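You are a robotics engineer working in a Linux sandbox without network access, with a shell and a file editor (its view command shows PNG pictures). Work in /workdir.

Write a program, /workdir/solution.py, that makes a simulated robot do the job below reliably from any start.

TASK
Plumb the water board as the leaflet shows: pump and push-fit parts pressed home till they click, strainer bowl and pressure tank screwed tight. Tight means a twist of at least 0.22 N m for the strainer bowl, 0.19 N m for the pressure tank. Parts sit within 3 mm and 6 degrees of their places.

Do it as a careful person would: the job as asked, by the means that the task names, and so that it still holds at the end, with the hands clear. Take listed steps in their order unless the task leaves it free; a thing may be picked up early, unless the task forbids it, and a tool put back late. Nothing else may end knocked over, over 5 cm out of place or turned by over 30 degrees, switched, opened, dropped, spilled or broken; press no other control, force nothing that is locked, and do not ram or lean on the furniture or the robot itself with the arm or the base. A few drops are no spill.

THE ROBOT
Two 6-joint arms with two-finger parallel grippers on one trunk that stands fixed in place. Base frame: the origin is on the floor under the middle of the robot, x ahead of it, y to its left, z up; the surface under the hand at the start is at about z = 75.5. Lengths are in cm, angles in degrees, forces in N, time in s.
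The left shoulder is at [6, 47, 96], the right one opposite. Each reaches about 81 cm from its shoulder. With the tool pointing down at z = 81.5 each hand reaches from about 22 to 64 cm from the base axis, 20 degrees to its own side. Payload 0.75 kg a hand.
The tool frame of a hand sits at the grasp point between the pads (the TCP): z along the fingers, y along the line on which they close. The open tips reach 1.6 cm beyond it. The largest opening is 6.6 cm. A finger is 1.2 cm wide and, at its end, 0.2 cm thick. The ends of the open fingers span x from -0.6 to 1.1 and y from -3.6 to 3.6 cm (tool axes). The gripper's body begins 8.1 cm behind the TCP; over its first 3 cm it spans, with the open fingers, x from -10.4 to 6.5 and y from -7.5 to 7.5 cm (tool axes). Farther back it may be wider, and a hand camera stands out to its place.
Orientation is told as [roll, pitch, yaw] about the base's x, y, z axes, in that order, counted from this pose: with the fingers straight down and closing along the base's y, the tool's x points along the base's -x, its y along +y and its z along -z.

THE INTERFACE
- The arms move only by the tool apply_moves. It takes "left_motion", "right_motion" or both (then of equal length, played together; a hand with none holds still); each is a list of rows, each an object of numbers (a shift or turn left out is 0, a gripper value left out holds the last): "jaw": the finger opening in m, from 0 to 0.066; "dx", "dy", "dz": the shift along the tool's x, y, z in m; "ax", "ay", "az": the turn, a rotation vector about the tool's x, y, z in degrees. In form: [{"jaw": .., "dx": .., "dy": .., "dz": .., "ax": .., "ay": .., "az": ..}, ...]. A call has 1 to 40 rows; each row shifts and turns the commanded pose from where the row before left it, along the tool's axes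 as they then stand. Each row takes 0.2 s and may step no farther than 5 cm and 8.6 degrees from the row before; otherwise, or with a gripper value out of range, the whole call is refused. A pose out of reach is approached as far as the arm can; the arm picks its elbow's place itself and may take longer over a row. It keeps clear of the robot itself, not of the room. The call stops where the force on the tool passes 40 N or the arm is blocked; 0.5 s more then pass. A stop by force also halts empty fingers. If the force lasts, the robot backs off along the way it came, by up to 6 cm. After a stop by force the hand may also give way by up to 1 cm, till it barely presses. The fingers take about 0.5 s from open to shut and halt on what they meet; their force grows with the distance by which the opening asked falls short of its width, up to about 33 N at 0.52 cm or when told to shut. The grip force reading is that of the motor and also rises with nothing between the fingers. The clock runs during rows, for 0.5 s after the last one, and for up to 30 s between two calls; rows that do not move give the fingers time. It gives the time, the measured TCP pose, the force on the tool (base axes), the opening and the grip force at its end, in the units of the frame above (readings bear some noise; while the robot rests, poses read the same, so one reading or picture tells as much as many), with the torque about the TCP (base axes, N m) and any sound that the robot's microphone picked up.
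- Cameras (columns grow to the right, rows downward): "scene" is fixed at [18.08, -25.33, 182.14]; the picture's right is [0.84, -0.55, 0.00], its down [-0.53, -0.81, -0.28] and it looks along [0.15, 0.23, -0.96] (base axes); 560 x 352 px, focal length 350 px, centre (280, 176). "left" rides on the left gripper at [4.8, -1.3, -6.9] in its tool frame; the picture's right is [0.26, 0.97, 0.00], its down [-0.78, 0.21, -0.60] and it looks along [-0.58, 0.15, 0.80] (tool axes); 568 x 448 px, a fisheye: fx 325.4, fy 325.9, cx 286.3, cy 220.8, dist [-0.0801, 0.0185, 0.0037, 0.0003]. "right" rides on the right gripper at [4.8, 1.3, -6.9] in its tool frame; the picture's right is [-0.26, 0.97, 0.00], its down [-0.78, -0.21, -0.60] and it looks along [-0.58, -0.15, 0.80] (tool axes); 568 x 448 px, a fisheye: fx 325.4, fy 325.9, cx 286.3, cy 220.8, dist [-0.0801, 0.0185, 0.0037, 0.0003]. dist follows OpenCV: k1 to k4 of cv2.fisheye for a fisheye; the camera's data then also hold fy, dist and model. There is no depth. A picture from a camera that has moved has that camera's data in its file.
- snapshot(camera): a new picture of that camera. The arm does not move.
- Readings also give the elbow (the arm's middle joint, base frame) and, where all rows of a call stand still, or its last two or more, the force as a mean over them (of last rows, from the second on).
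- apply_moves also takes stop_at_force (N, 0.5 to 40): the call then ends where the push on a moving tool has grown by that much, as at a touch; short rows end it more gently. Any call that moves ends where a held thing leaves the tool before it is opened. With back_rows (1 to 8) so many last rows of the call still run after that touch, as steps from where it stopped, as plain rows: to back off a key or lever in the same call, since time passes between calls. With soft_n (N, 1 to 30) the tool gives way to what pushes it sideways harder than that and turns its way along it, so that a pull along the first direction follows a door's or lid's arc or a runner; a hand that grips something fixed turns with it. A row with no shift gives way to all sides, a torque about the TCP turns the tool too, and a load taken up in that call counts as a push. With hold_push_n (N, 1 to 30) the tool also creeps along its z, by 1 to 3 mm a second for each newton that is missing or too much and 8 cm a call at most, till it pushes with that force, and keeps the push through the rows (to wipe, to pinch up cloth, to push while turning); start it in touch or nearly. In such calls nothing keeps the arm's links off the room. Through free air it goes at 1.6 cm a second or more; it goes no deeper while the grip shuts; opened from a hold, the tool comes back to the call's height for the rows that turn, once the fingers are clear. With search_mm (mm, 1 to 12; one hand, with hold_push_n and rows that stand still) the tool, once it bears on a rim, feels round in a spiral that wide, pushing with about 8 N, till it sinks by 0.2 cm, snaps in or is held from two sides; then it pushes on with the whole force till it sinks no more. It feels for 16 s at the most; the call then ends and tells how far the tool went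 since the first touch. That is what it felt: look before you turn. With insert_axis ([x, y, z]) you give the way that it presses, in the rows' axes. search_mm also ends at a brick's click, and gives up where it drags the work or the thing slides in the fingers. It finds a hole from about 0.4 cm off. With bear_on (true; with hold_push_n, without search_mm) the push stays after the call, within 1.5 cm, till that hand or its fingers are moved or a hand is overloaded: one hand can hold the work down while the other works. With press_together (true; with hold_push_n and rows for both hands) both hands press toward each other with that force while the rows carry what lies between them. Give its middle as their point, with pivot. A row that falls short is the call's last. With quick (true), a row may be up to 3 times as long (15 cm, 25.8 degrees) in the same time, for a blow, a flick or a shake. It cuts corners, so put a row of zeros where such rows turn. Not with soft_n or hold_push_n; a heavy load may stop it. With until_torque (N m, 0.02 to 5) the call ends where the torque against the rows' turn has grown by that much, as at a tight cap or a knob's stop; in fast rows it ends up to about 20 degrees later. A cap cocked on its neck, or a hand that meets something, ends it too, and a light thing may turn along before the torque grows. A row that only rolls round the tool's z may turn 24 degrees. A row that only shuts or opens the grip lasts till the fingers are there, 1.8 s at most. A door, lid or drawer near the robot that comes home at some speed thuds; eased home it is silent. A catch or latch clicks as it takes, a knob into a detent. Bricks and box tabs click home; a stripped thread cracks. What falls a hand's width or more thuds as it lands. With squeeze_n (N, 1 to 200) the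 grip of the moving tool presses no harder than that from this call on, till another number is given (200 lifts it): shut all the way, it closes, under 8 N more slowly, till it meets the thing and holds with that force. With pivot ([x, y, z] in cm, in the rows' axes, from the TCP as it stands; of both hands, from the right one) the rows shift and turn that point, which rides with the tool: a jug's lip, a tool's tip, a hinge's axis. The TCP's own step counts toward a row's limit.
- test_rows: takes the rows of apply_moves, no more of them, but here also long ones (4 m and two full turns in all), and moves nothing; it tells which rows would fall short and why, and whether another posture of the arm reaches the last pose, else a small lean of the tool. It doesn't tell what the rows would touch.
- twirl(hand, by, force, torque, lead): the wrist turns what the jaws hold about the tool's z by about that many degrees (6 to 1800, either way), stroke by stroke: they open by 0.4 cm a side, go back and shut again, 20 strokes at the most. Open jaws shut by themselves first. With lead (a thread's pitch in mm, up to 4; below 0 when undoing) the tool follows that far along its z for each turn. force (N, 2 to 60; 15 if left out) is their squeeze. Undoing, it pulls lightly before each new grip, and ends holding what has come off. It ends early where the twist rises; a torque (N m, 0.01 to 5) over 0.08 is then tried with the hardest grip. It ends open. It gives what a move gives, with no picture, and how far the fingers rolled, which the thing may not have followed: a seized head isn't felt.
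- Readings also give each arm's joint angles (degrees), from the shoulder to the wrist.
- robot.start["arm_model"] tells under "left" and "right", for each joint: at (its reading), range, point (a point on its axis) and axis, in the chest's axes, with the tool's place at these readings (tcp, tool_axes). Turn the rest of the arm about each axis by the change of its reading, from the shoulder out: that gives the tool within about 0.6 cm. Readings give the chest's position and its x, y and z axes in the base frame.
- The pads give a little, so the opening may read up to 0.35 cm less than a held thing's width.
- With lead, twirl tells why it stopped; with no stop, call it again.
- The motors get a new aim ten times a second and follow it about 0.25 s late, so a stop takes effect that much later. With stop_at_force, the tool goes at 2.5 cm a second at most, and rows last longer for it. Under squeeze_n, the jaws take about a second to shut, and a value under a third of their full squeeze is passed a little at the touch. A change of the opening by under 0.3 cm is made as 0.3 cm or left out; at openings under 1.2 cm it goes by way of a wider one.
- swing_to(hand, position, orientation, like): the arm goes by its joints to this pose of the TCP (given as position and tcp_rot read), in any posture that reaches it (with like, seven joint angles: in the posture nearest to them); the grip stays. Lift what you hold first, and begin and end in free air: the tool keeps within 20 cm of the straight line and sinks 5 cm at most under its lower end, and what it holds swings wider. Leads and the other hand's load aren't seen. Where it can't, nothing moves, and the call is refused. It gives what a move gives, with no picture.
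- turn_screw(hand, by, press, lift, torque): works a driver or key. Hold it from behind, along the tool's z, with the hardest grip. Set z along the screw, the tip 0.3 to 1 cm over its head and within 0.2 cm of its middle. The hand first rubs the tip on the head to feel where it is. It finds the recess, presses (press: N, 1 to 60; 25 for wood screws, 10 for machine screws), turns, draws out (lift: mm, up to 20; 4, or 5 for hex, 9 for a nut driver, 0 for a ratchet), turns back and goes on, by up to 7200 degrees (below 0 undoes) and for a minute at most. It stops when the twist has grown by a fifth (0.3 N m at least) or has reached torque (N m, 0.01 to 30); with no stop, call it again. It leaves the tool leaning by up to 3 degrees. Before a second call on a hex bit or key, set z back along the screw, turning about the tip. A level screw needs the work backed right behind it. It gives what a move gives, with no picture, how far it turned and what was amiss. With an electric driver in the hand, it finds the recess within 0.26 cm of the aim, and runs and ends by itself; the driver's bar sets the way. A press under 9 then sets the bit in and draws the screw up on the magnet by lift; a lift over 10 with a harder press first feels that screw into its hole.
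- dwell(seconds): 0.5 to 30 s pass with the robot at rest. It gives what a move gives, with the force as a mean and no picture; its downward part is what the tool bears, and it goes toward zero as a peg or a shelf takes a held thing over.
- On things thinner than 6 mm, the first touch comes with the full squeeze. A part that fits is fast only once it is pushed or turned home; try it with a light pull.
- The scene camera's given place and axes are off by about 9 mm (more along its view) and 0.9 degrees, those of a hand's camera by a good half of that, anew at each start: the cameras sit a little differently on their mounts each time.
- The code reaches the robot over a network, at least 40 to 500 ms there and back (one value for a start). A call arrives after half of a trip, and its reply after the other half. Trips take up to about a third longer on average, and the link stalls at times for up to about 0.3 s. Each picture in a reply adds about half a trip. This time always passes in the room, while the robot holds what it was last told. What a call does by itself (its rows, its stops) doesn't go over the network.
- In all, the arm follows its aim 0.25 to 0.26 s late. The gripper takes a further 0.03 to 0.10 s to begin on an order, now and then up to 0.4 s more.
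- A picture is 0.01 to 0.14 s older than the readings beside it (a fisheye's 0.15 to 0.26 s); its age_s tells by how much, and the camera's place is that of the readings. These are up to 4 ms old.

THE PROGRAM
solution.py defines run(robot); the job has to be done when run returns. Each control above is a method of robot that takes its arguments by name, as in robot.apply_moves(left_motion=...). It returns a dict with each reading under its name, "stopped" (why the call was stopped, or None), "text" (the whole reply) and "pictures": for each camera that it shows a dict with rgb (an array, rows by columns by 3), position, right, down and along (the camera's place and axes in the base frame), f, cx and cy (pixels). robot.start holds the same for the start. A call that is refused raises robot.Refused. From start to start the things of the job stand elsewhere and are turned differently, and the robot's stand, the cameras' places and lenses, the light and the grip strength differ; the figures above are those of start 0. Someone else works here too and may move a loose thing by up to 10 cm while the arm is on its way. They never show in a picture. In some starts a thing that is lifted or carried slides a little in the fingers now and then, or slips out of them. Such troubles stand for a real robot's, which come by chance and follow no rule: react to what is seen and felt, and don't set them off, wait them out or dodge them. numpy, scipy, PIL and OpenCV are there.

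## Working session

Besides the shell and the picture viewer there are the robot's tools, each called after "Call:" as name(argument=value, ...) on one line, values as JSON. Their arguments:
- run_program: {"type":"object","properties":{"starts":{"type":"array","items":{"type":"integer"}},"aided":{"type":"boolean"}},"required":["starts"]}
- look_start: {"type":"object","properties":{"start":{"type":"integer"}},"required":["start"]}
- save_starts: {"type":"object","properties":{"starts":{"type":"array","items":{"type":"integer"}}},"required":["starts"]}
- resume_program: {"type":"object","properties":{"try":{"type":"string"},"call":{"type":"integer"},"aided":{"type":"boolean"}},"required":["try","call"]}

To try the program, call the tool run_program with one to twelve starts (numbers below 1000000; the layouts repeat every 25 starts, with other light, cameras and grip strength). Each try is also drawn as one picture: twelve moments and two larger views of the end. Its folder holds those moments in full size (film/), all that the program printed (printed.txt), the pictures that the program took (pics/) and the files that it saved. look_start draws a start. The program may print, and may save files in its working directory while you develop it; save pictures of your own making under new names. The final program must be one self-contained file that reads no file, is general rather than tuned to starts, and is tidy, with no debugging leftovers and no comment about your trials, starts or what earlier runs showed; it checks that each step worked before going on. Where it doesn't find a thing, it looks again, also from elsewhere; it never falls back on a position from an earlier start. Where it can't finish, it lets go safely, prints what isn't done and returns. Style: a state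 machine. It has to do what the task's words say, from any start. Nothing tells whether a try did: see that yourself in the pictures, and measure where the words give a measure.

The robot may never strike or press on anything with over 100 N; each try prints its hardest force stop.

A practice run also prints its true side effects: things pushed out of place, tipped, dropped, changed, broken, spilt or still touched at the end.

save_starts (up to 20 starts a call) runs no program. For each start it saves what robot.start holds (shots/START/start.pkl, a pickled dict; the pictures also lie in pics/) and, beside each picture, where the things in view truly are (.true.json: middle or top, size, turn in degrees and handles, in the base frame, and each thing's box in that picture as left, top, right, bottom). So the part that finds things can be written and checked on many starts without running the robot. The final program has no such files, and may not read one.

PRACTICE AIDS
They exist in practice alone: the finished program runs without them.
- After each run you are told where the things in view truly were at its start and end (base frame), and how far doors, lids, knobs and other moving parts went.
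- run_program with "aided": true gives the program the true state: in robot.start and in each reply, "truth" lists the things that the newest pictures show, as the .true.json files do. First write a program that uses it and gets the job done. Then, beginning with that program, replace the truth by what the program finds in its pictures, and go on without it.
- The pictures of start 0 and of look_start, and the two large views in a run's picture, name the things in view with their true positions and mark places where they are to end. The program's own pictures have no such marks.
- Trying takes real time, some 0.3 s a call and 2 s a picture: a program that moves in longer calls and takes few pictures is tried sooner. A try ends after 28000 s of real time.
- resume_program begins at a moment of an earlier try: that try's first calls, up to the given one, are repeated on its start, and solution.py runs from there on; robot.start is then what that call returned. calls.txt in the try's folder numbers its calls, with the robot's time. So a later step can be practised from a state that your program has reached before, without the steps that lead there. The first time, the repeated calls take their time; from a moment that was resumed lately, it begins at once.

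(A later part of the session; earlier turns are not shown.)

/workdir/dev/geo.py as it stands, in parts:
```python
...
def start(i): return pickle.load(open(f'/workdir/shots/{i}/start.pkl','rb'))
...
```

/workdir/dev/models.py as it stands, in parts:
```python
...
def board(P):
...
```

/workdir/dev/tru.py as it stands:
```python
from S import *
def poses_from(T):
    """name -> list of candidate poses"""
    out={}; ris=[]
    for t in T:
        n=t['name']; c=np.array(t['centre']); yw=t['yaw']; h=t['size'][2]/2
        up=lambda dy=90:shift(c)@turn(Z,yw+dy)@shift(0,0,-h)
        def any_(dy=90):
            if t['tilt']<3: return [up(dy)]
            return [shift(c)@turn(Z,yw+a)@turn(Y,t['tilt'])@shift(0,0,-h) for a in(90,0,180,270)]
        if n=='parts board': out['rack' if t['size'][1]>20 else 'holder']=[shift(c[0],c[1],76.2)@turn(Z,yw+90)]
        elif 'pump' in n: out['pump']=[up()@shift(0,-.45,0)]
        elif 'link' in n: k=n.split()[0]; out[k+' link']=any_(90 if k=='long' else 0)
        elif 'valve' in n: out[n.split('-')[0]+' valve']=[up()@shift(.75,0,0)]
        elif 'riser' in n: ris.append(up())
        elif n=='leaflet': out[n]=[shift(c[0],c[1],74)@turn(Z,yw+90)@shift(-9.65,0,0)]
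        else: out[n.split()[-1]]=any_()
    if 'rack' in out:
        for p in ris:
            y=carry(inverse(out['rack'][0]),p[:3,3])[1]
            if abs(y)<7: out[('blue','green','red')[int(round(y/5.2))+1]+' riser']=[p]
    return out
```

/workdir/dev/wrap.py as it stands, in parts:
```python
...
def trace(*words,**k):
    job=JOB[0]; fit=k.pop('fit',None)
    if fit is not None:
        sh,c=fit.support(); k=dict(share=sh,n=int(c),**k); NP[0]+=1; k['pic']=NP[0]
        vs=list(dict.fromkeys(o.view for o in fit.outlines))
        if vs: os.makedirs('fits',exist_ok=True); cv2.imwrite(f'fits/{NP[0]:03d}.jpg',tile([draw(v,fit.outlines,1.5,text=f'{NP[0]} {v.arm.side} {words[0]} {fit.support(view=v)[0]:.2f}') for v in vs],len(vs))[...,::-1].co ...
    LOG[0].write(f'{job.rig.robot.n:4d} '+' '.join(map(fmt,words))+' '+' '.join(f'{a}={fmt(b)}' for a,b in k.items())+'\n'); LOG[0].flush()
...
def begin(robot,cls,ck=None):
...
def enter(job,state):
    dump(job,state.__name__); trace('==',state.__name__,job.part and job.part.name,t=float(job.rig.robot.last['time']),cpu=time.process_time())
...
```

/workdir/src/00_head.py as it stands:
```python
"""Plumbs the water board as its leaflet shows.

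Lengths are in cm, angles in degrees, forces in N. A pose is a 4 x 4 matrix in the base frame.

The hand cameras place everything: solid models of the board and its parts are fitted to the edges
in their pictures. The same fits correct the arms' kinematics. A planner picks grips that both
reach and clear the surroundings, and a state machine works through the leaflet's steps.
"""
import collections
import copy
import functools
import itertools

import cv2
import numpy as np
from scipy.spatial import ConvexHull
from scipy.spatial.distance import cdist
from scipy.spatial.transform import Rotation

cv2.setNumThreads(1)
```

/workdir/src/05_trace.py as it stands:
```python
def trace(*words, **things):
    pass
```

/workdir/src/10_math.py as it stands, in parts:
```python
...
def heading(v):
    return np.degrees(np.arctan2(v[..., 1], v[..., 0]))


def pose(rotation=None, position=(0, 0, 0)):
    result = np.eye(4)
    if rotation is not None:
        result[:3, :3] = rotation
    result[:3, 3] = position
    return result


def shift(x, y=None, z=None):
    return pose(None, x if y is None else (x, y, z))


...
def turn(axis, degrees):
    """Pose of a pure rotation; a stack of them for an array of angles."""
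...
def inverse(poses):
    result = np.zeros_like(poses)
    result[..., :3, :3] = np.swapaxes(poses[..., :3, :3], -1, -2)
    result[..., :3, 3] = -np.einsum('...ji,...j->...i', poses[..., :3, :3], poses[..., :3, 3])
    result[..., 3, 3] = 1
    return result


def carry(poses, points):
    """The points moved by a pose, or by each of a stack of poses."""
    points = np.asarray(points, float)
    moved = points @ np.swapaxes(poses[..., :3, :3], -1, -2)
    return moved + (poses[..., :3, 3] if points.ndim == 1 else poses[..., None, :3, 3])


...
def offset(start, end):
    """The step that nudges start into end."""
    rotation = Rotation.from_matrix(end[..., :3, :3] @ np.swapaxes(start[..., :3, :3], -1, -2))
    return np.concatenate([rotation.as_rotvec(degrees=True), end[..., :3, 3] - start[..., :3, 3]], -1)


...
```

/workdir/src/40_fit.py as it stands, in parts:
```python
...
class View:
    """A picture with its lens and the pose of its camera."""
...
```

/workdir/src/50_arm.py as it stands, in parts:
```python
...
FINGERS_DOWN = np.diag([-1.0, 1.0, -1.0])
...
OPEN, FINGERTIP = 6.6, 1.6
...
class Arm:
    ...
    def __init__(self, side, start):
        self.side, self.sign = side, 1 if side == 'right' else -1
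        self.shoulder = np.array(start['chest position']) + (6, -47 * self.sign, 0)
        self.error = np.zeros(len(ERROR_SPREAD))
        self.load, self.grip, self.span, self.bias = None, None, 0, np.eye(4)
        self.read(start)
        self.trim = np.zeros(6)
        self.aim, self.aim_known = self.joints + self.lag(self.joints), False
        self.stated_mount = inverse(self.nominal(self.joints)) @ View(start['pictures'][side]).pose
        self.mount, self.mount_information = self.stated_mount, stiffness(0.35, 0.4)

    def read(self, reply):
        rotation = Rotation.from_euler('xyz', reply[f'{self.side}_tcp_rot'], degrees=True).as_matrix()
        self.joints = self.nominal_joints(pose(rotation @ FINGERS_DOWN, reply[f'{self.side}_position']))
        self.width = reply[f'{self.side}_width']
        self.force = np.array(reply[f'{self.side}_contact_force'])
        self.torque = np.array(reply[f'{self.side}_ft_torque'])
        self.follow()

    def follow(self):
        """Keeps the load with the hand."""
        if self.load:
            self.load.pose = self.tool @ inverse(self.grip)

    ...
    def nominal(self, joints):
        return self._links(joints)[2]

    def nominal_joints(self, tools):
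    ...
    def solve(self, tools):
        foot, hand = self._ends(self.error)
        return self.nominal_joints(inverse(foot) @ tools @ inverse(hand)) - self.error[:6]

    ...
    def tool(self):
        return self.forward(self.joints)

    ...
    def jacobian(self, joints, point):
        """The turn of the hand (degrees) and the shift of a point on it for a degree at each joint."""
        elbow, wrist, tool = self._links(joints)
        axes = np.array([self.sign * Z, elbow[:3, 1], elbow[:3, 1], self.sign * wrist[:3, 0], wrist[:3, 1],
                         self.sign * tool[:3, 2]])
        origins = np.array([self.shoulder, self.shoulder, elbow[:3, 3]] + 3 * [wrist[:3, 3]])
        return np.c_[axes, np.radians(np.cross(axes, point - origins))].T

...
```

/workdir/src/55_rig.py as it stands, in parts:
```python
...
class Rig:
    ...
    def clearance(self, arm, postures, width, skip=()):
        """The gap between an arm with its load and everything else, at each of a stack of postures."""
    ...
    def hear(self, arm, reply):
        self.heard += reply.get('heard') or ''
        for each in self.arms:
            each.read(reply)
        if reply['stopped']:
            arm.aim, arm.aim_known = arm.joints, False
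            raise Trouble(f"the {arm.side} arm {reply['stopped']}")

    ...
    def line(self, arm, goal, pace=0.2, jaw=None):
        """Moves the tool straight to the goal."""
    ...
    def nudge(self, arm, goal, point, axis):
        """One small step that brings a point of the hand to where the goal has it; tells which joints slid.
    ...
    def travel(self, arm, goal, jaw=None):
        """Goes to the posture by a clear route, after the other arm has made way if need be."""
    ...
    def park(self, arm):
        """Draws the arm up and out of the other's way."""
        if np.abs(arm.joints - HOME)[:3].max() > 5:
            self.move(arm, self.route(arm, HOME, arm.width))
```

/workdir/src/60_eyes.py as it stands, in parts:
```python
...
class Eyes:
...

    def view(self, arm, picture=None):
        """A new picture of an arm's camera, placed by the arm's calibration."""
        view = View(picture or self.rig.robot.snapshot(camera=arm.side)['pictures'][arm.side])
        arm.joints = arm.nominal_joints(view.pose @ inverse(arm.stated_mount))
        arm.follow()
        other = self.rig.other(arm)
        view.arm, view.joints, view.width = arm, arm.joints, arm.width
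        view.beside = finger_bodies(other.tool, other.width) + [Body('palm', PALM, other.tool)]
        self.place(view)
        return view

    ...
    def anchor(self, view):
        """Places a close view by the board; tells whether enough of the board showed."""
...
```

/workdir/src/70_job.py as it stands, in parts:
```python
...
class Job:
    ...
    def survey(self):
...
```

View /workdir/tmp/a.png

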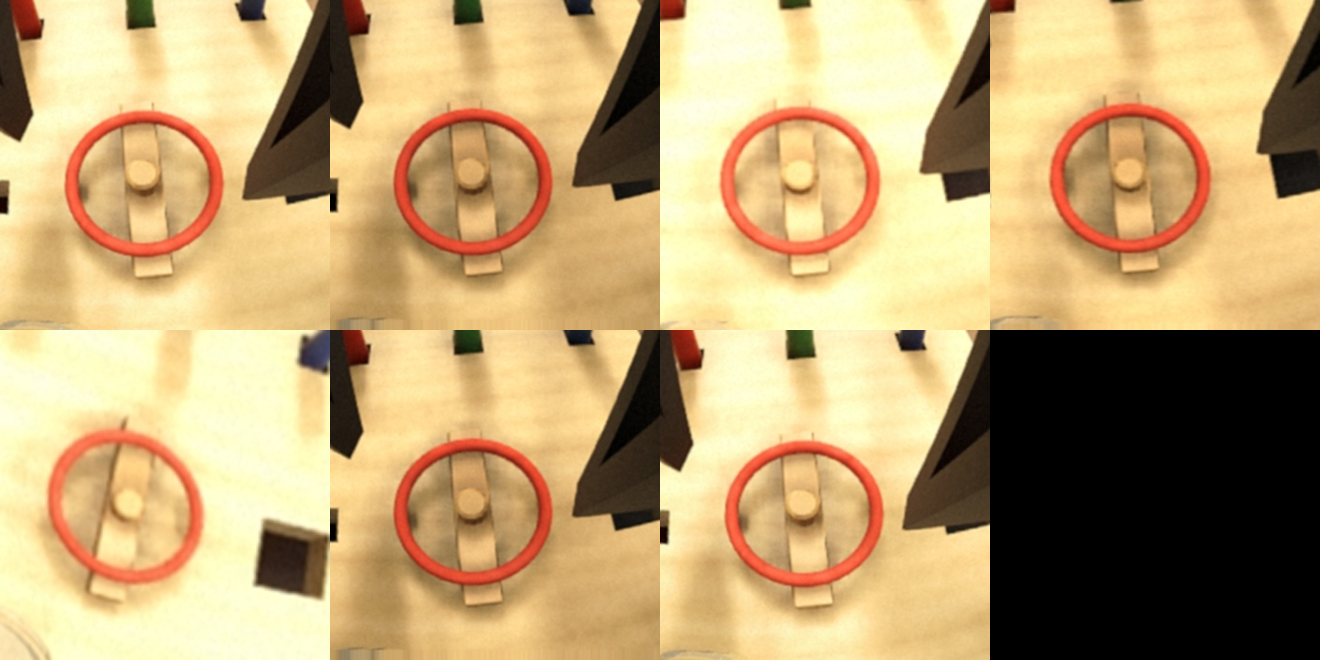

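```bash
cd /workdir; python3 - <<'E'
p='src/50_arm.py'; s=open(p).read()
old=s[s.index("        rotation = Rotation.from_euler('xyz', reply"):s.index("        self.width = reply")]
new='''        joints = np.delete(reply[f'{self.side}_joint angles'], 2)
        position = self.nominal(joints)[:3, 3]
        rates = self.jacobian(joints, position)[3:]
        miss = reply[f'{self.side}_position'] - position
        self.joints = joints + rates.T @ np.linalg.solve(rates @ rates.T + 0.1 * np.eye(3), miss)
'''
s=s.replace(old,new)
s=s.replace("self.shoulder = np.array(start['chest position']) + (6, -47 * self.sign, 0)","self.shoulder = np.array(start['chest position']) + (5.97, -47 * self.sign, 0.03)")
open(p,'w').write(s)
p='src/60_eyes.py'; s=open(p).read()
s=s.replace("""        arm.joints = arm.nominal_joints(view.pose @ inverse(arm.stated_mount))
        arm.follow()
        other = self.rig.other(arm)
        view.arm, view.joints, view.width = arm, arm.joints, arm.width
""","""        other = self.rig.other(arm)
        view.arm, view.joints, view.width = arm, arm.joints, arm.width
""")
s=s.replace("""    def view(self, arm, picture=None):
        \"\"\"A new picture of an arm's camera, placed by the arm's calibration.\"\"\"
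        view = View(picture or self.rig.robot.snapshot(camera=arm.side)['pictures'][arm.side])
""","""    def view(self, arm):
        \"\"\"A new picture of an arm's camera, placed by the arm's calibration.\"\"\"
        reply = self.rig.robot.snapshot(camera=arm.side)
        self.rig.hear(arm, reply)
        view = View(reply['pictures'][arm.side])
""")
open(p,'w').write(s)
E
cat > dev/exp.py <<'E'
from wrap import *
import wrap as W
class J(Job): pass
def run(robot):
    job,state=begin(robot,J); rig=job.rig; eyes=job.eyes; job.survey(); W.enter(job,job.choose)
    for a in (rig.right,rig.left):
        trace(a.side,offset(a.stated_mount,a.mount),a.error)
        for p,top in ((carry(job.board.pose,(-8,-16,0) if a.sign>0 else (-2,9,0)),BOARD_TOP),(np.array([27,-a.sign*47,TABLE]),TABLE)):
          for tilt in (0,35):
            T=lambda h:shift(p+h*Z)@turn(Z,heading(p-a.shoulder))@turn(Y,-tilt)@pose(FINGERS_DOWN)@shift(0.085 if tilt else -.4,0,-FINGERTIP)
            try:
                if rig.clearance(a,a.solve(T(1))[None],3)[0]<.3: continue
                rig.travel(a,a.solve(T(5)),3); rig.line(a,T(2),.1)
                v=eyes.view(a); ok=eyes.anchor(v); hand=v.pose@inverse(a.mount); dz=hand[2,3]-a.tool[2,3]; out=[]
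                for h in np.arange(1.6,-1.3,-.25):
                    rig.nudge(a,T(h),PAD,Z); out.append(f"{carry(a.tool,[(-.085,0,1.6),(.955,0,1.6)])[:,2].min()-top:.2f}/{a.force[2]:.0f}")
                print(a.side,top,tilt,ok,f'dz {dz:.2f}',' '.join(out[3:])); rig.line(a,T(6))
            except Trouble as e: print(e)
        rig.park(a)
E
```

```text
(no output)
```

Call:
run_program(starts=[0,3])

```text
start 0: the program crashed; ended at 0 s after 1 calls; force stops 0; side effects: none; picture: runs/022_start0/film.png
truly, at the start (base frame, cm): sealing ring middle [38.0, 33.0, 77.2], turned -90.0 degrees; strainer screen middle [46.2, 22.2, 76.0], turned -139.0 degrees; water pump middle [32.1, -33.2, 77.2], turned -70.0 degrees; strainer bowl middle [31.0, 36.5, 78.6], turned -90.0 degrees; long link pipe middle [49.1, -37.1, 77.0], turned -83.0 degrees; short link pipe middle [57.7, -31.5, 77.0], turned -83.0 degrees; pressure tank middle [64.8, -24.3, 76.8], turned -35.0 degrees; pressure gauge middle [39.3, 47.3, 76.4], turned -74.0 degrees; blanking stop middle [53.1, 48.1, 74.9], turned 56.0 degrees; riser pipe middle [46.0, 27.3, 77.5], turned -90.0 degrees; riser pipe middle [46.0, 37.7, 77.5], turned -90.0 degrees; riser pipe middle [46.0, 32.5, 77.5], turned -90.0 degrees; blue-handled stop valve middle [53.3, 32.5, 79.0], turned -90.0 degrees; red-handled stop valve middle [53.3, 27.3, 79.0], turned -90.0 degrees; green-handled stop valve middle [53.3, 37.7, 79.0], turned -90.0 degrees; parts board middle [42.5, 32.5, 75.9], turned -90.0 degrees
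truly, at the end (base frame, cm): sealing ring middle [38.0, 33.0, 77.2], turned -90.0 degrees; strainer screen middle [46.2, 22.2, 76.0], turned -139.0 degrees; water pump middle [32.1, -33.2, 77.2], turned -70.0 degrees; strainer bowl middle [31.0, 36.5, 78.6], turned -90.0 degrees; long link pipe middle [49.1, -37.1, 77.0], turned -83.0 degrees; short link pipe middle [57.7, -31.5, 77.0], turned -83.0 degrees; pressure tank middle [64.8, -24.3, 76.8], turned -35.0 degrees; pressure gauge middle [39.3, 47.3, 76.4], turned -74.0 degrees; blanking stop middle [53.1, 48.1, 74.9], turned 56.0 degrees; riser pipe middle [46.0, 27.3, 77.5], turned -90.0 degrees; riser pipe middle [46.0, 37.7, 77.5], turned -90.0 degrees; riser pipe middle [46.0, 32.5, 77.5], turned -90.0 degrees; blue-handled stop valve middle [53.3, 32.5, 79.0], turned -90.0 degrees; red-handled stop valve middle [53.3, 27.3, 79.0], turned -90.0 degrees; green-handled stop valve middle [53.3, 37.7, 79.0], turned -90.0 degrees; parts board middle [42.5, 32.5, 75.9], turned -90.0 degrees
Traceback (most recent call last):
  File "/workdir/dev/exp.py", line 5, in run
    job,state=begin(robot,J); rig=job.rig; eyes=job.eyes; job.survey(); W.enter(job,job.choose)
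                                                          ~~~~~~~~~~^^
  File "/workdir/src/70_job.py", line 40, in survey
    views = self.look_round()
  File "/workdir/src/70_job.py", line 28, in look_round
    views.append(self.eyes.view(arm))
                 ~~~~~~~~~~~~~~^^^^^
  File "/workdir/src/60_eyes.py", line 35, in view
    self.rig.hear(arm, reply)
    ~~~~~~~~~~~~~^^^^^^^^^^^^
  File "/workdir/src/55_rig.py", line 60, in hear
    each.read(reply)
    ~~~~~~~~~^^^^^^^
  File "/workdir/src/50_arm.py", line 71, in read
    joints = np.delete(reply[f'{self.side}_joint angles'], 2)
                       ~~~~~^^^^^^^^^^^^^^^^^^^^^^^^^^^^^
KeyError: 'left_joint angles'

start 3: the program crashed; ended at 0 s after 1 calls; force stops 0; side effects: none; picture: runs/022_start3/film.png
truly, at the start (base frame, cm): sealing ring middle [43.0, 18.0, 77.2], turned -90.0 degrees; strainer screen middle [66.3, 6.9, 76.0], turned 105.0 degrees; water pump middle [35.4, -49.7, 77.2], turned -98.0 degrees; strainer bowl middle [36.0, 21.5, 78.6], turned -90.0 degrees; long link pipe middle [32.2, -33.4, 75.0], turned -97.0 degrees; short link pipe middle [57.7, -43.0, 77.0], turned -90.0 degrees; pressure tank middle [62.5, -36.8, 77.3], turned -49.0 degrees; pressure gauge middle [31.1, -4.1, 76.4], turned -75.0 degrees; blanking stop middle [50.0, 28.6, 74.9], turned 7.0 degrees; riser pipe middle [51.0, 12.3, 77.5], turned -90.0 degrees; riser pipe middle [51.0, 22.7, 77.5], turned -90.0 degrees; riser pipe middle [51.0, 17.5, 77.5], turned -90.0 degrees; blue-handled stop valve middle [58.3, 17.5, 79.0], turned -90.0 degrees; red-handled stop valve middle [58.3, 12.3, 79.0], turned -90.0 degrees; green-handled stop valve middle [58.3, 22.7, 79.0], turned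 -90.0 degrees; parts board middle [47.5, 17.5, 75.9], turned -90.0 degrees
truly, at the end (base frame, cm): sealing ring middle [43.0, 18.0, 77.2], turned -90.0 degrees; strainer screen middle [66.3, 6.9, 76.0], turned 105.0 degrees; water pump middle [35.4, -49.7, 77.2], turned -98.0 degrees; strainer bowl middle [36.0, 21.5, 78.6], turned -90.0 degrees; long link pipe middle [32.2, -33.4, 75.0], turned -97.0 degrees; short link pipe middle [57.7, -43.0, 77.0], turned -90.0 degrees; pressure tank middle [62.5, -36.8, 77.3], turned -49.0 degrees; pressure gauge middle [31.1, -4.1, 76.4], turned -75.0 degrees; blanking stop middle [50.0, 28.6, 74.9], turned 7.0 degrees; riser pipe middle [51.0, 12.3, 77.5], turned -90.0 degrees; riser pipe middle [51.0, 22.7, 77.5], turned -90.0 degrees; riser pipe middle [51.0, 17.5, 77.5], turned -90.0 degrees; blue-handled stop valve middle [58.3, 17.5, 79.0], turned -90.0 degrees; red-handled stop valve middle [58.3, 12.3, 79.0], turned -90.0 degrees; green-handled stop valve middle [58.3, 22.7, 79.0], turned -90.0 degrees; parts board middle [47.5, 17.5, 75.9], turned -90.0 degrees
Traceback (most recent call last):
  File "/workdir/dev/exp.py", line 5, in run
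    job,state=begin(robot,J); rig=job.rig; eyes=job.eyes; job.survey(); W.enter(job,job.choose)
                                                          ~~~~~~~~~~^^
  File "/workdir/src/70_job.py", line 40, in survey
    views = self.look_round()
  File "/workdir/src/70_job.py", line 28, in look_round
    views.append(self.eyes.view(arm))
                 ~~~~~~~~~~~~~~^^^^^
  File "/workdir/src/60_eyes.py", line 35, in view
    self.rig.hear(arm, reply)
    ~~~~~~~~~~~~~^^^^^^^^^^^^
  File "/workdir/src/55_rig.py", line 60, in hear
    each.read(reply)
    ~~~~~~~~~^^^^^^^
  File "/workdir/src/50_arm.py", line 71, in read
    joints = np.delete(reply[f'{self.side}_joint angles'], 2)
                       ~~~~~^^^^^^^^^^^^^^^^^^^^^^^^^^^^^
KeyError: 'left_joint angles'
```

```bash
cd /workdir && ls && wc -l src/* dev/* && cat src/00_head.py src/05_trace.py src/10_math.py src/20_solids.py
```

```text
dev
pics
runs
shots
solution.py
src
start0
tmp
     20 src/00_head.py
      2 src/05_trace.py
    116 src/10_math.py
    201 src/20_solids.py
    151 src/30_parts.py
    101 src/35_jobs.py
    204 src/40_fit.py
    181 src/50_arm.py
    201 src/55_rig.py
    204 src/60_eyes.py
    187 src/62_find.py
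    148 src/65_plan.py
    172 src/70_job.py
      0 dev/P.json
     22 dev/S.py
      0 dev/__pycache__
      3 dev/build.py
     43 dev/dims.py
     19 dev/exp.py
     36 dev/exp1.py
     17 dev/exp2.py
     34 dev/geo.py
     63 dev/lib0.py
    100 dev/models.py
     22 dev/tru.py
     52 dev/wrap.py
   2299 totalwc: dev/__pycache__: Is a directory
```

```bash
cd /workdir && cat src/30_parts.py src/35_jobs.py
```

```text
# ---------------------------------------------------------------- the things of the job

WOOD, PALE_WOOD, PLY_EDGE, HOLE = (195, 150, 95), (235, 200, 130), (150, 115, 60), (95, 70, 40)
BROWN, WHITE, PAPER = (98, 72, 58), (222, 212, 196), (185, 172, 152)
GREY, DARK_GREY, BLACK, BORE = (150, 147, 138), (85, 82, 75), (40, 37, 33), (80, 70, 58)
SKY, AZURE, BRASS, YELLOW = (80, 130, 180), (58, 100, 155), (150, 98, 22), (230, 195, 60)
CLEAR, MESH, RUBBER = (180, 162, 125), (125, 100, 72), (222, 80, 50)
PAINTS = {'blue': (52, 70, 122), 'red': (160, 44, 30), 'green': (58, 100, 43)}

TABLE, BOARD_TOP, RACK_TOP = 74.0, 75.5, 76.2
MANIFOLD_X, PORT_TOP = 7.5, 4.0
PORTS = {'blue': 17.0, 'red': 11.8, 'green': 6.6, 'link': 1.0, 'gauge': -4.2, 'tank': -11.5, 'stop': -17.8}
CRADLE, STRAINER, OUTLET = (-4.5, -3.5), (-7.0, 16.0), (-9.0, 10.0)


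def hexagon(x, y, z0, z1, radius, colour, cap=None):
    corners = np.radians(np.arange(0, 360, 60))
    return Hull([(x + radius * np.cos(t), y + radius * np.sin(t), z) for t in corners for z in (z0, z1)], colour, cap)


def patch(x, y, z, half_x, half_y, colour):
    return box((x - half_x, x + half_x), (y - half_y, y + half_y), (z - 0.3, z + 0.01), colour)


def socket(x, y, foot, top, colour, collet=SKY):
    """An upright push-fit socket with its coloured collet."""
    return [upright(x, y, foot, top - 0.04, 1.09, colour, rims=(0, 1), trust=0.5),
            upright(x, y, top - 0.3, top, 0.96, collet, rims=(0, 1), trust=2),
            upright(x, y, top - 0.1, top + 0.01, 0.6, min(colour, BORE), rims=(0, 1), trust=2)]


def board_shape():
    x, (cx, cy), (sx, sy) = MANIFOLD_X, CRADLE, STRAINER
    solids = [box((-12.5, 12.5), (-20.5, 20.5), (-1.5, 0), PLY_EDGE, BROWN, trust=0.3),
              Rod((x, -19.3, 1.3), (x, 18.8, 1.3), 1.1, WHITE, trust=0.5),
              hexagon(x, PORTS['tank'], 3.0, 4.08, 1.44, (150, 90, 15), (250, 200, 90)),
              hexagon(x, PORTS['tank'], 3.8, 4.09, 0.89, (90, 50, 10)),
              upright(x, PORTS['tank'], 1.3, 3.0, 1.15, (120, 75, 15), rims=(0, 0), trust=0.5),
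              upright(sx, sy, 0, 2.22, 2.7, BLACK, (48, 45, 40)),
              upright(sx, sy, 2.22, 3.48, 1.92, BLACK, (52, 49, 44), rims=(0, 1)),
              upright(sx, sy, 3.4, 3.49, 1.38, (28, 26, 24), rims=(0, 1)),
              Rod((sx, sy, 1.3), (*OUTLET, 1.3), 0.75, BLACK, rims=(0, 0), trust=0.3),
              Rod((sx, sy, 1.3), (sx, sy + 4.4, 1.3), 0.8, BLACK, trust=0)]
    solids += socket(*OUTLET, 0, PORT_TOP, BLACK)
    for name, y in PORTS.items():
        if name != 'tank':
            solids += socket(x, y, 1.3, PORT_TOP, WHITE)
    for y in (14.4, 3.8, -7.8):
        solids += [Rod((x, y - 0.5, 1.3), (x, y + 0.5, 1.3), 1.17, (115, 112, 105)),
                   box((x - 2, x + 2), (y - 0.5, y + 0.5), (0, 0.25), DARK_GREY, trust=0)]
    for k in (-1, 1):
        solids += [box((cx + k * 2.41, cx + k * 3.01), (cy - 6.62, cy + 6.62), (0, 0.8), DARK_GREY, GREY),
                   box((cx - 3.01, cx + 3.01), (cy + k * 6.02, cy + k * 6.62), (0, 0.8), DARK_GREY, GREY),
                   patch(cx + k, -7.5, 0.02, 0.41, 0.41, (210, 140, 30))]
        solids += [upright(k * 11.3, y, 0, 0.1, 0.4, (200, 195, 185), rims=(0, 1)) for y in (-19.3, 19.3)]
    return Shape(solids, 0.4)


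def stand_shape(half_x, half_y, holes, extras=()):
    """A parts board with its square holes."""
    plate = box((-half_x, half_x), (-half_y, half_y), (TABLE - RACK_TOP, 0), (190, 155, 90), PALE_WOOD, trust=0.5)
    return Shape([plate, *extras] + [patch(x, y, 0, half, half, HOLE) for x, y, half in holes], 0.4)


def rack_shape():
    holes = [(-4.5, -5.5, 1.24), (-4.5, 6, 0.64), (-11.5, -4.5, 0.64)] + [(3.5, y, 0.64) for y in (-5.2, 0, 5.2)]
    extras = [box((-7.5, -1.5), (0.1, 0.9), (0, 0.8), WOOD, trust=0), upright(-4.5, 0.5, 0.8, 1.6, 0.4, WOOD, trust=0)]
    return stand_shape(15.5, 8.5, holes, extras)


def holder_shape():
    return stand_shape(9.5, 8, [(-6, 4.5, 0.65), (-6, -4.5, 0.65), (-0.5, 4.5, 0.65), (7, 4.5, 0.65), (4, -4, 0.84)])


def leaflet_shape():
    return Shape([Hull([(x, y, z) for y in (-21, 21) for x, z in ((0, 0), (14, 26.5), (19.3, 0))], PAPER)], 1.0)


def wall_shape():
    """The corner of the room that juts into the table, in the board's frame."""
    return Shape([box((25.5, 70), (-100, -38), (-1.5, 120), PAPER, trust=-1)])


def pump_shape():
    head = [(k * (2.58 - inset), y, z) for k in (-1, 1) for inset, z in ((0, 1.2), (0, 5.95), (0.45, 6.4))
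            for y in (2.0 + inset, 7.07 - inset)]
    return Shape([box((-2.33, 2.33), (-5.9, 5.9), (0, 0.8), BLACK, trust=0.5),
                  Rod((0, -7.0, 3.68), (0, 2.0, 3.68), 2.44, BLACK),
                  Rod((0, -7.5, 3.68), (0, -7.0, 3.68), 2.14, GREY, trust=0.5),
                  Rod((0, 7.07, 3.68), (0, 8.0, 3.68), 1.4, BLACK, trust=0.5),
                  Hull(head, AZURE, trust=0.4), patch(0, 4.57, 6.4, 0.81, 1.81, WHITE),
                  Rod((-4.5, 4.5, 1.7), (4.5, 4.5, 1.7), 0.8, BLACK, trust=0),
                  *socket(-4.5, 4.5, 1.0, 3.96, BLACK), *socket(4.5, 4.5, 1.0, 3.96, BLACK)])


def link_shape(span, colour):
    solids = [Rod((0, -span / 2, 4.05), (0, span / 2, 4.05), 0.58, colour, rims=(0, 0))]
    for k in (-1, 1):
        y = k * span / 2
        solids += [upright(0, y, 0, 1.73, 0.58, colour, rims=(1, 0)), upright(0, y, 1.73, 4.8, 1.03, WHITE),
                   Rod((0, y, 4.05), (0, y - k * 2.26, 4.05), 1.03, WHITE, rims=(0, 1)),
                   upright(0, y, 4.8, 5.1, 1.03, WHITE, end_radius=0.75, rims=(0, 1), trust=0.5)]
    return Shape(solids, 0.25)


def tank_shape():
    return Shape([upright(0, 0, 0, 1.06, 0.78, BRASS, rims=(1, 0)), upright(0, 0, 1.06, 1.84, 1.37, BRASS, trust=0.1),
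                  upright(0, 0, 1.84, 3.33, 1.1, AZURE, end_radius=2.79, trust=0.5),
                  upright(0, 0, 3.33, 5.77, 2.79, AZURE, rims=(0, 0)), upright(0, 0, 5.77, 8.81, 2.79, WHITE),
                  upright(0, 0, 8.81, 10.49, 2.79, AZURE, rims=(0, 1)),
                  upright(0, 0, 10.49, 11.06, 2.79, AZURE, end_radius=2.52, rims=(0, 1), trust=0.5),
                  upright(0, 0, 11.06, 12.3, 2.52, AZURE, end_radius=0.6, rims=(0, 0), trust=0.5),
                  upright(0, 0, 12.3, 13.4, 0.42, BLACK)])


def gauge_shape():
    return Shape([upright(0, 0, 0, 2.0, 0.58, BRASS, rims=(1, 0)), upright(0, 0, 2.0, 2.65, 0.9, BRASS, trust=0.1),
                  upright(0, 0, 2.65, 2.85, 1.9, (140, 110, 70), end_radius=2.1, rims=(0, 0), trust=0.5),
                  upright(0, 0, 2.85, 4.7, 2.1, (150, 130, 100), (240, 235, 228), rims=(0, 1))], 0.25)


def stop_shape():
    return Shape([upright(0, 0, 0, 1.73, 0.59, YELLOW, rims=(1, 0)), upright(0, 0, 1.73, 3.15, 0.9, YELLOW),
                  upright(0, 0, 3.15, 3.3, 0.9, YELLOW, end_radius=0.72, rims=(0, 1))], 0.15)


def screen_shape():
    return Shape([upright(0, 0, 0, 0.22, 1.2, (160, 140, 115), trust=0.2),
                  upright(0, 0, 0.22, 3.78, 1.1, MESH, rims=(0, 0), trust=0.5), upright(0, 0, 3.78, 4, 1.2, WHITE),
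                  upright(0, 0, 3.9, 4.01, 0.91, (110, 90, 68), rims=(0, 1))], 0.2)


def ring_shape():
    points = [(2.32 * np.cos(t), 2.32 * np.sin(t), 0.2) for t in np.radians(np.arange(0, 361, 18))]
    return Shape([Rod(a, b, 0.2, RUBBER, rims=(0, 0)) for a, b in zip(points, points[1:])], 0.35)


def bowl_shape():
    return Shape([upright(0, 0, 0, 1.6, 2.6, CLEAR, trust=0.5), upright(0, 0, 1.6, 4.3, 2.35, CLEAR),
                  upright(0, 0, 4.3, 4.8, 2.35, CLEAR, end_radius=1.9, rims=(0, 1))])


def riser_shape(colour):
    return Shape([upright(0, 0, 0, 6.2, 0.59, colour),
                  upright(0, 0, 6.1, 6.21, 0.42, tuple(0.27 * c for c in colour), rims=(0, 1))], 0.2)


def valve_shape(colour):
    return Shape([*socket(0, 0, 0, 5.59, WHITE, tuple(0.8 * c + 50 for c in colour)),
                  Rod((0, 0, 2.85), (-1.7, 0, 2.85), 0.72, colour, rims=(0, 0), trust=0.5),
                  Rod((-1.97, -1.4, 2.85), (-1.97, 1.4, 2.85), 0.38, colour)], 0.2)
# ---------------------------------------------------------------- parts, their grips and their seats

PAD = np.array([0.4, 0.0, 0.9])          # the middle of the finger pads, in the tool frame
LEANS, SPINS = np.arange(0, 181, 10), np.arange(0, 360, 10)

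# A round stretch of a part where it may be gripped. bite is how far the fingertips pass its middle.
# passing marks one that serves only to hand the part over.
Handle = collections.namedtuple('Handle', 'middle axis diameter bite cost passing', defaults=(0.7, 0, False))


class Part(Body):
    """A loose part.

    seat is its place in the board's frame, depth how far it sinks into that place, and joint how it
    is fixed there. folds tells how often it looks the same in a full turn about its z; 0 means round.
    """

    def __init__(self, name, shape, seat, depth, joint, handles, folds=0, squeeze=200, weight=0.2, two_ended=False,
                 faint=0.4):
        super().__init__(name, shape)
        self.seat, self.depth, self.joint, self.handles = seat, depth, joint, handles
        self.folds, self.squeeze, self.weight, self.two_ended = folds, squeeze, weight, two_ended
        self.faint, self.fitted = faint, False

    def grips(self):
        return Grips(self)


class Grips:
    """All ways to hold a part, as poses of the tool in its frame, with the spins about a handle side by side."""

    def __init__(self, part):
        self.poses = np.concatenate([
            frame(h.axis, across(h.axis)[0], h.middle) @ turn(Z, SPINS) @ turn(Y, 180 - lean) @ turn(Z, roll)
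            @ shift(-PAD[0], 0, h.bite - FINGERTIP) for h in part.handles for lean in LEANS for roll in (0, 180)])
        self.widths, self.costs, self.loose = np.repeat(
            [(h.diameter, h.cost, np.inf if h.passing else 0) for h in part.handles], len(self.poses) // len(part.handles), 0).T
        self.openings = np.minimum(self.widths + 1.4, OPEN)
        stride = 1 if part.folds else len(SPINS)
        for width, opening in set(zip(self.widths, self.openings)):
            chosen = np.flatnonzero(self.widths == width)
            for jaw, back in ((width + 0.3, 0), (opening, 0), (opening, 1.5), (opening, 3)):
                balls = placed(self.poses[chosen[::stride]] @ shift(0, 0, -back), hand_balls(jaw))
                gaps = part.shape.distance(balls[..., :3].reshape(-1, 3), 4.0).reshape(balls.shape[:2]) - balls[..., 3]
                self.costs[chosen[np.repeat(gaps.min(1), stride) < 0]] = np.inf

    def nearest(self, grip):
        """The cost of working with the listed grip that is most like this one."""
        unlike = norm(carry(self.poses, PAD) - carry(grip, PAD)) + angle(self.poses[:, :3, 2], grip[:3, 2]) / 30
        return self.loose[np.where(np.isfinite(self.costs), unlike, np.inf).argmin()]

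    def beside(self, grip, width, wanted=True):
        """The cost of each grip for a second hand, while a first one holds the part with this grip."""
        costs, first = np.full(len(self.costs), np.inf), placed(grip, np.vstack([hand_balls(width), finger_balls(width + 1)]))
        for second in np.unique(self.widths):
            chosen = np.flatnonzero(np.isfinite(self.costs) & (self.widths == second) & wanted
                                    & (angle(self.poses[:, :3, 2], grip[:3, 2]) > 45))
            for part in np.array_split(chosen, len(chosen) // 100 + 1):
                balls = placed(self.poses[part], np.vstack([hand_balls(second), finger_balls(second + 1.4)]))
                costs[part] = tightness(ball_gaps(balls, first) - 0.15) * 2
        return costs


def make_parts():
    """The parts in the leaflet's order."""
    def port(name, z):
        return shift(MANIFOLD_X, PORTS[name], z)

    def link(name, span, colour, seat):
        handles = [Handle((0, 0, 4.05), Y, 1.16, 0.9)]
        handles += [Handle((0, k * span / 2, z), Z, diameter, cost=1, passing=True)
                    for k in (-1, 1) for z, diameter in ((3.4, 2.06), (0.7, 1.16))]
        return Part(name, link_shape(span, colour), seat, 1.7, 'push', handles, folds=2)

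    stem = PORT_TOP - 1.72
    parts = [
        Part('pump', pump_shape(), shift(*CRADLE, 0), 0.8, 'push',
             [Handle((0, 0.2, 3.68), Y, 4.88, 1.2), Handle((0, -4.5, 3.68), Y, 4.88, 1.2, 8, True)], folds=1, weight=3),
        Part('screen', screen_shape(), shift(*STRAINER, 2.6), 0.9, 'set',
             [Handle((0, 0, 3.2), Z, 2.3), Handle((0, 0, 0.8), Z, 2.3, cost=1, passing=True)], squeeze=8,
             two_ended=True),
        Part('ring', ring_shape(), shift(*STRAINER, 2.22), 1.3, 'set', [Handle((0, 0, 0.2), Z, 5.0, 0.5)], squeeze=2,
             two_ended=True),
        Part('bowl', bowl_shape(), shift(*STRAINER, 2.5), 1.0, 'screw', [Handle((0, 0, 3.2), Z, 4.7, 1.0)], faint=0.2),
        link('short link', 7.5, BLACK, shift(MANIFOLD_X - 3.75, PORTS['link'], stem) @ turn(Z, 90)),
        link('long link', 9.0, PAINTS['blue'], shift(OUTLET[0], OUTLET[1] - 4.5, stem)),
        Part('tank', tank_shape(), port('tank', 3.03), 1.05, 'screw',
             [Handle((0, 0, z), Z, 5.58, 1.2, cost) for z, cost in ((9.3, 0.5), (7.0, 0), (4.5, 1))], weight=1.5),
        Part('stop', stop_shape(), port('stop', stem), 1.7, 'push',
             [Handle((0, 0, 2.65), Z, 1.8, 0.55), Handle((0, 0, 0.7), Z, 1.18, 0.5, 1, True)]),
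        Part('gauge', gauge_shape(), port('gauge', stem), 1.7, 'push',
             [Handle((0, 0, 3.8), Z, 4.2, 0.8), Handle((0, 0, 0.8), Z, 1.16, cost=1, passing=True)], weight=0.6)]
    parts += [Part(f'{colour} riser', riser_shape(PAINTS[colour]), port(colour, stem), 1.7, 'push',
                   [Handle((0, 0, 4.6), Z, 1.18, 0.9), Handle((0, 0, 3.4), Z, 1.18, 0.9, 0.5),
                    Handle((0, 0, 1.4), Z, 1.18, 0.9, 0.5, True)], two_ended=True)
              for colour in ('green', 'red', 'blue')]
    parts += [Part(f'{colour} valve', valve_shape(PAINTS[colour]), port(colour, stem + 4.5), 1.7, 'push',
                   [Handle((0, 0, 4.5), Z, 2.16, 0.8), Handle((0, 0, 1.1), Z, 2.16, cost=1, passing=True)], folds=1)
              for colour in ('green', 'red', 'blue')]
    return parts
```

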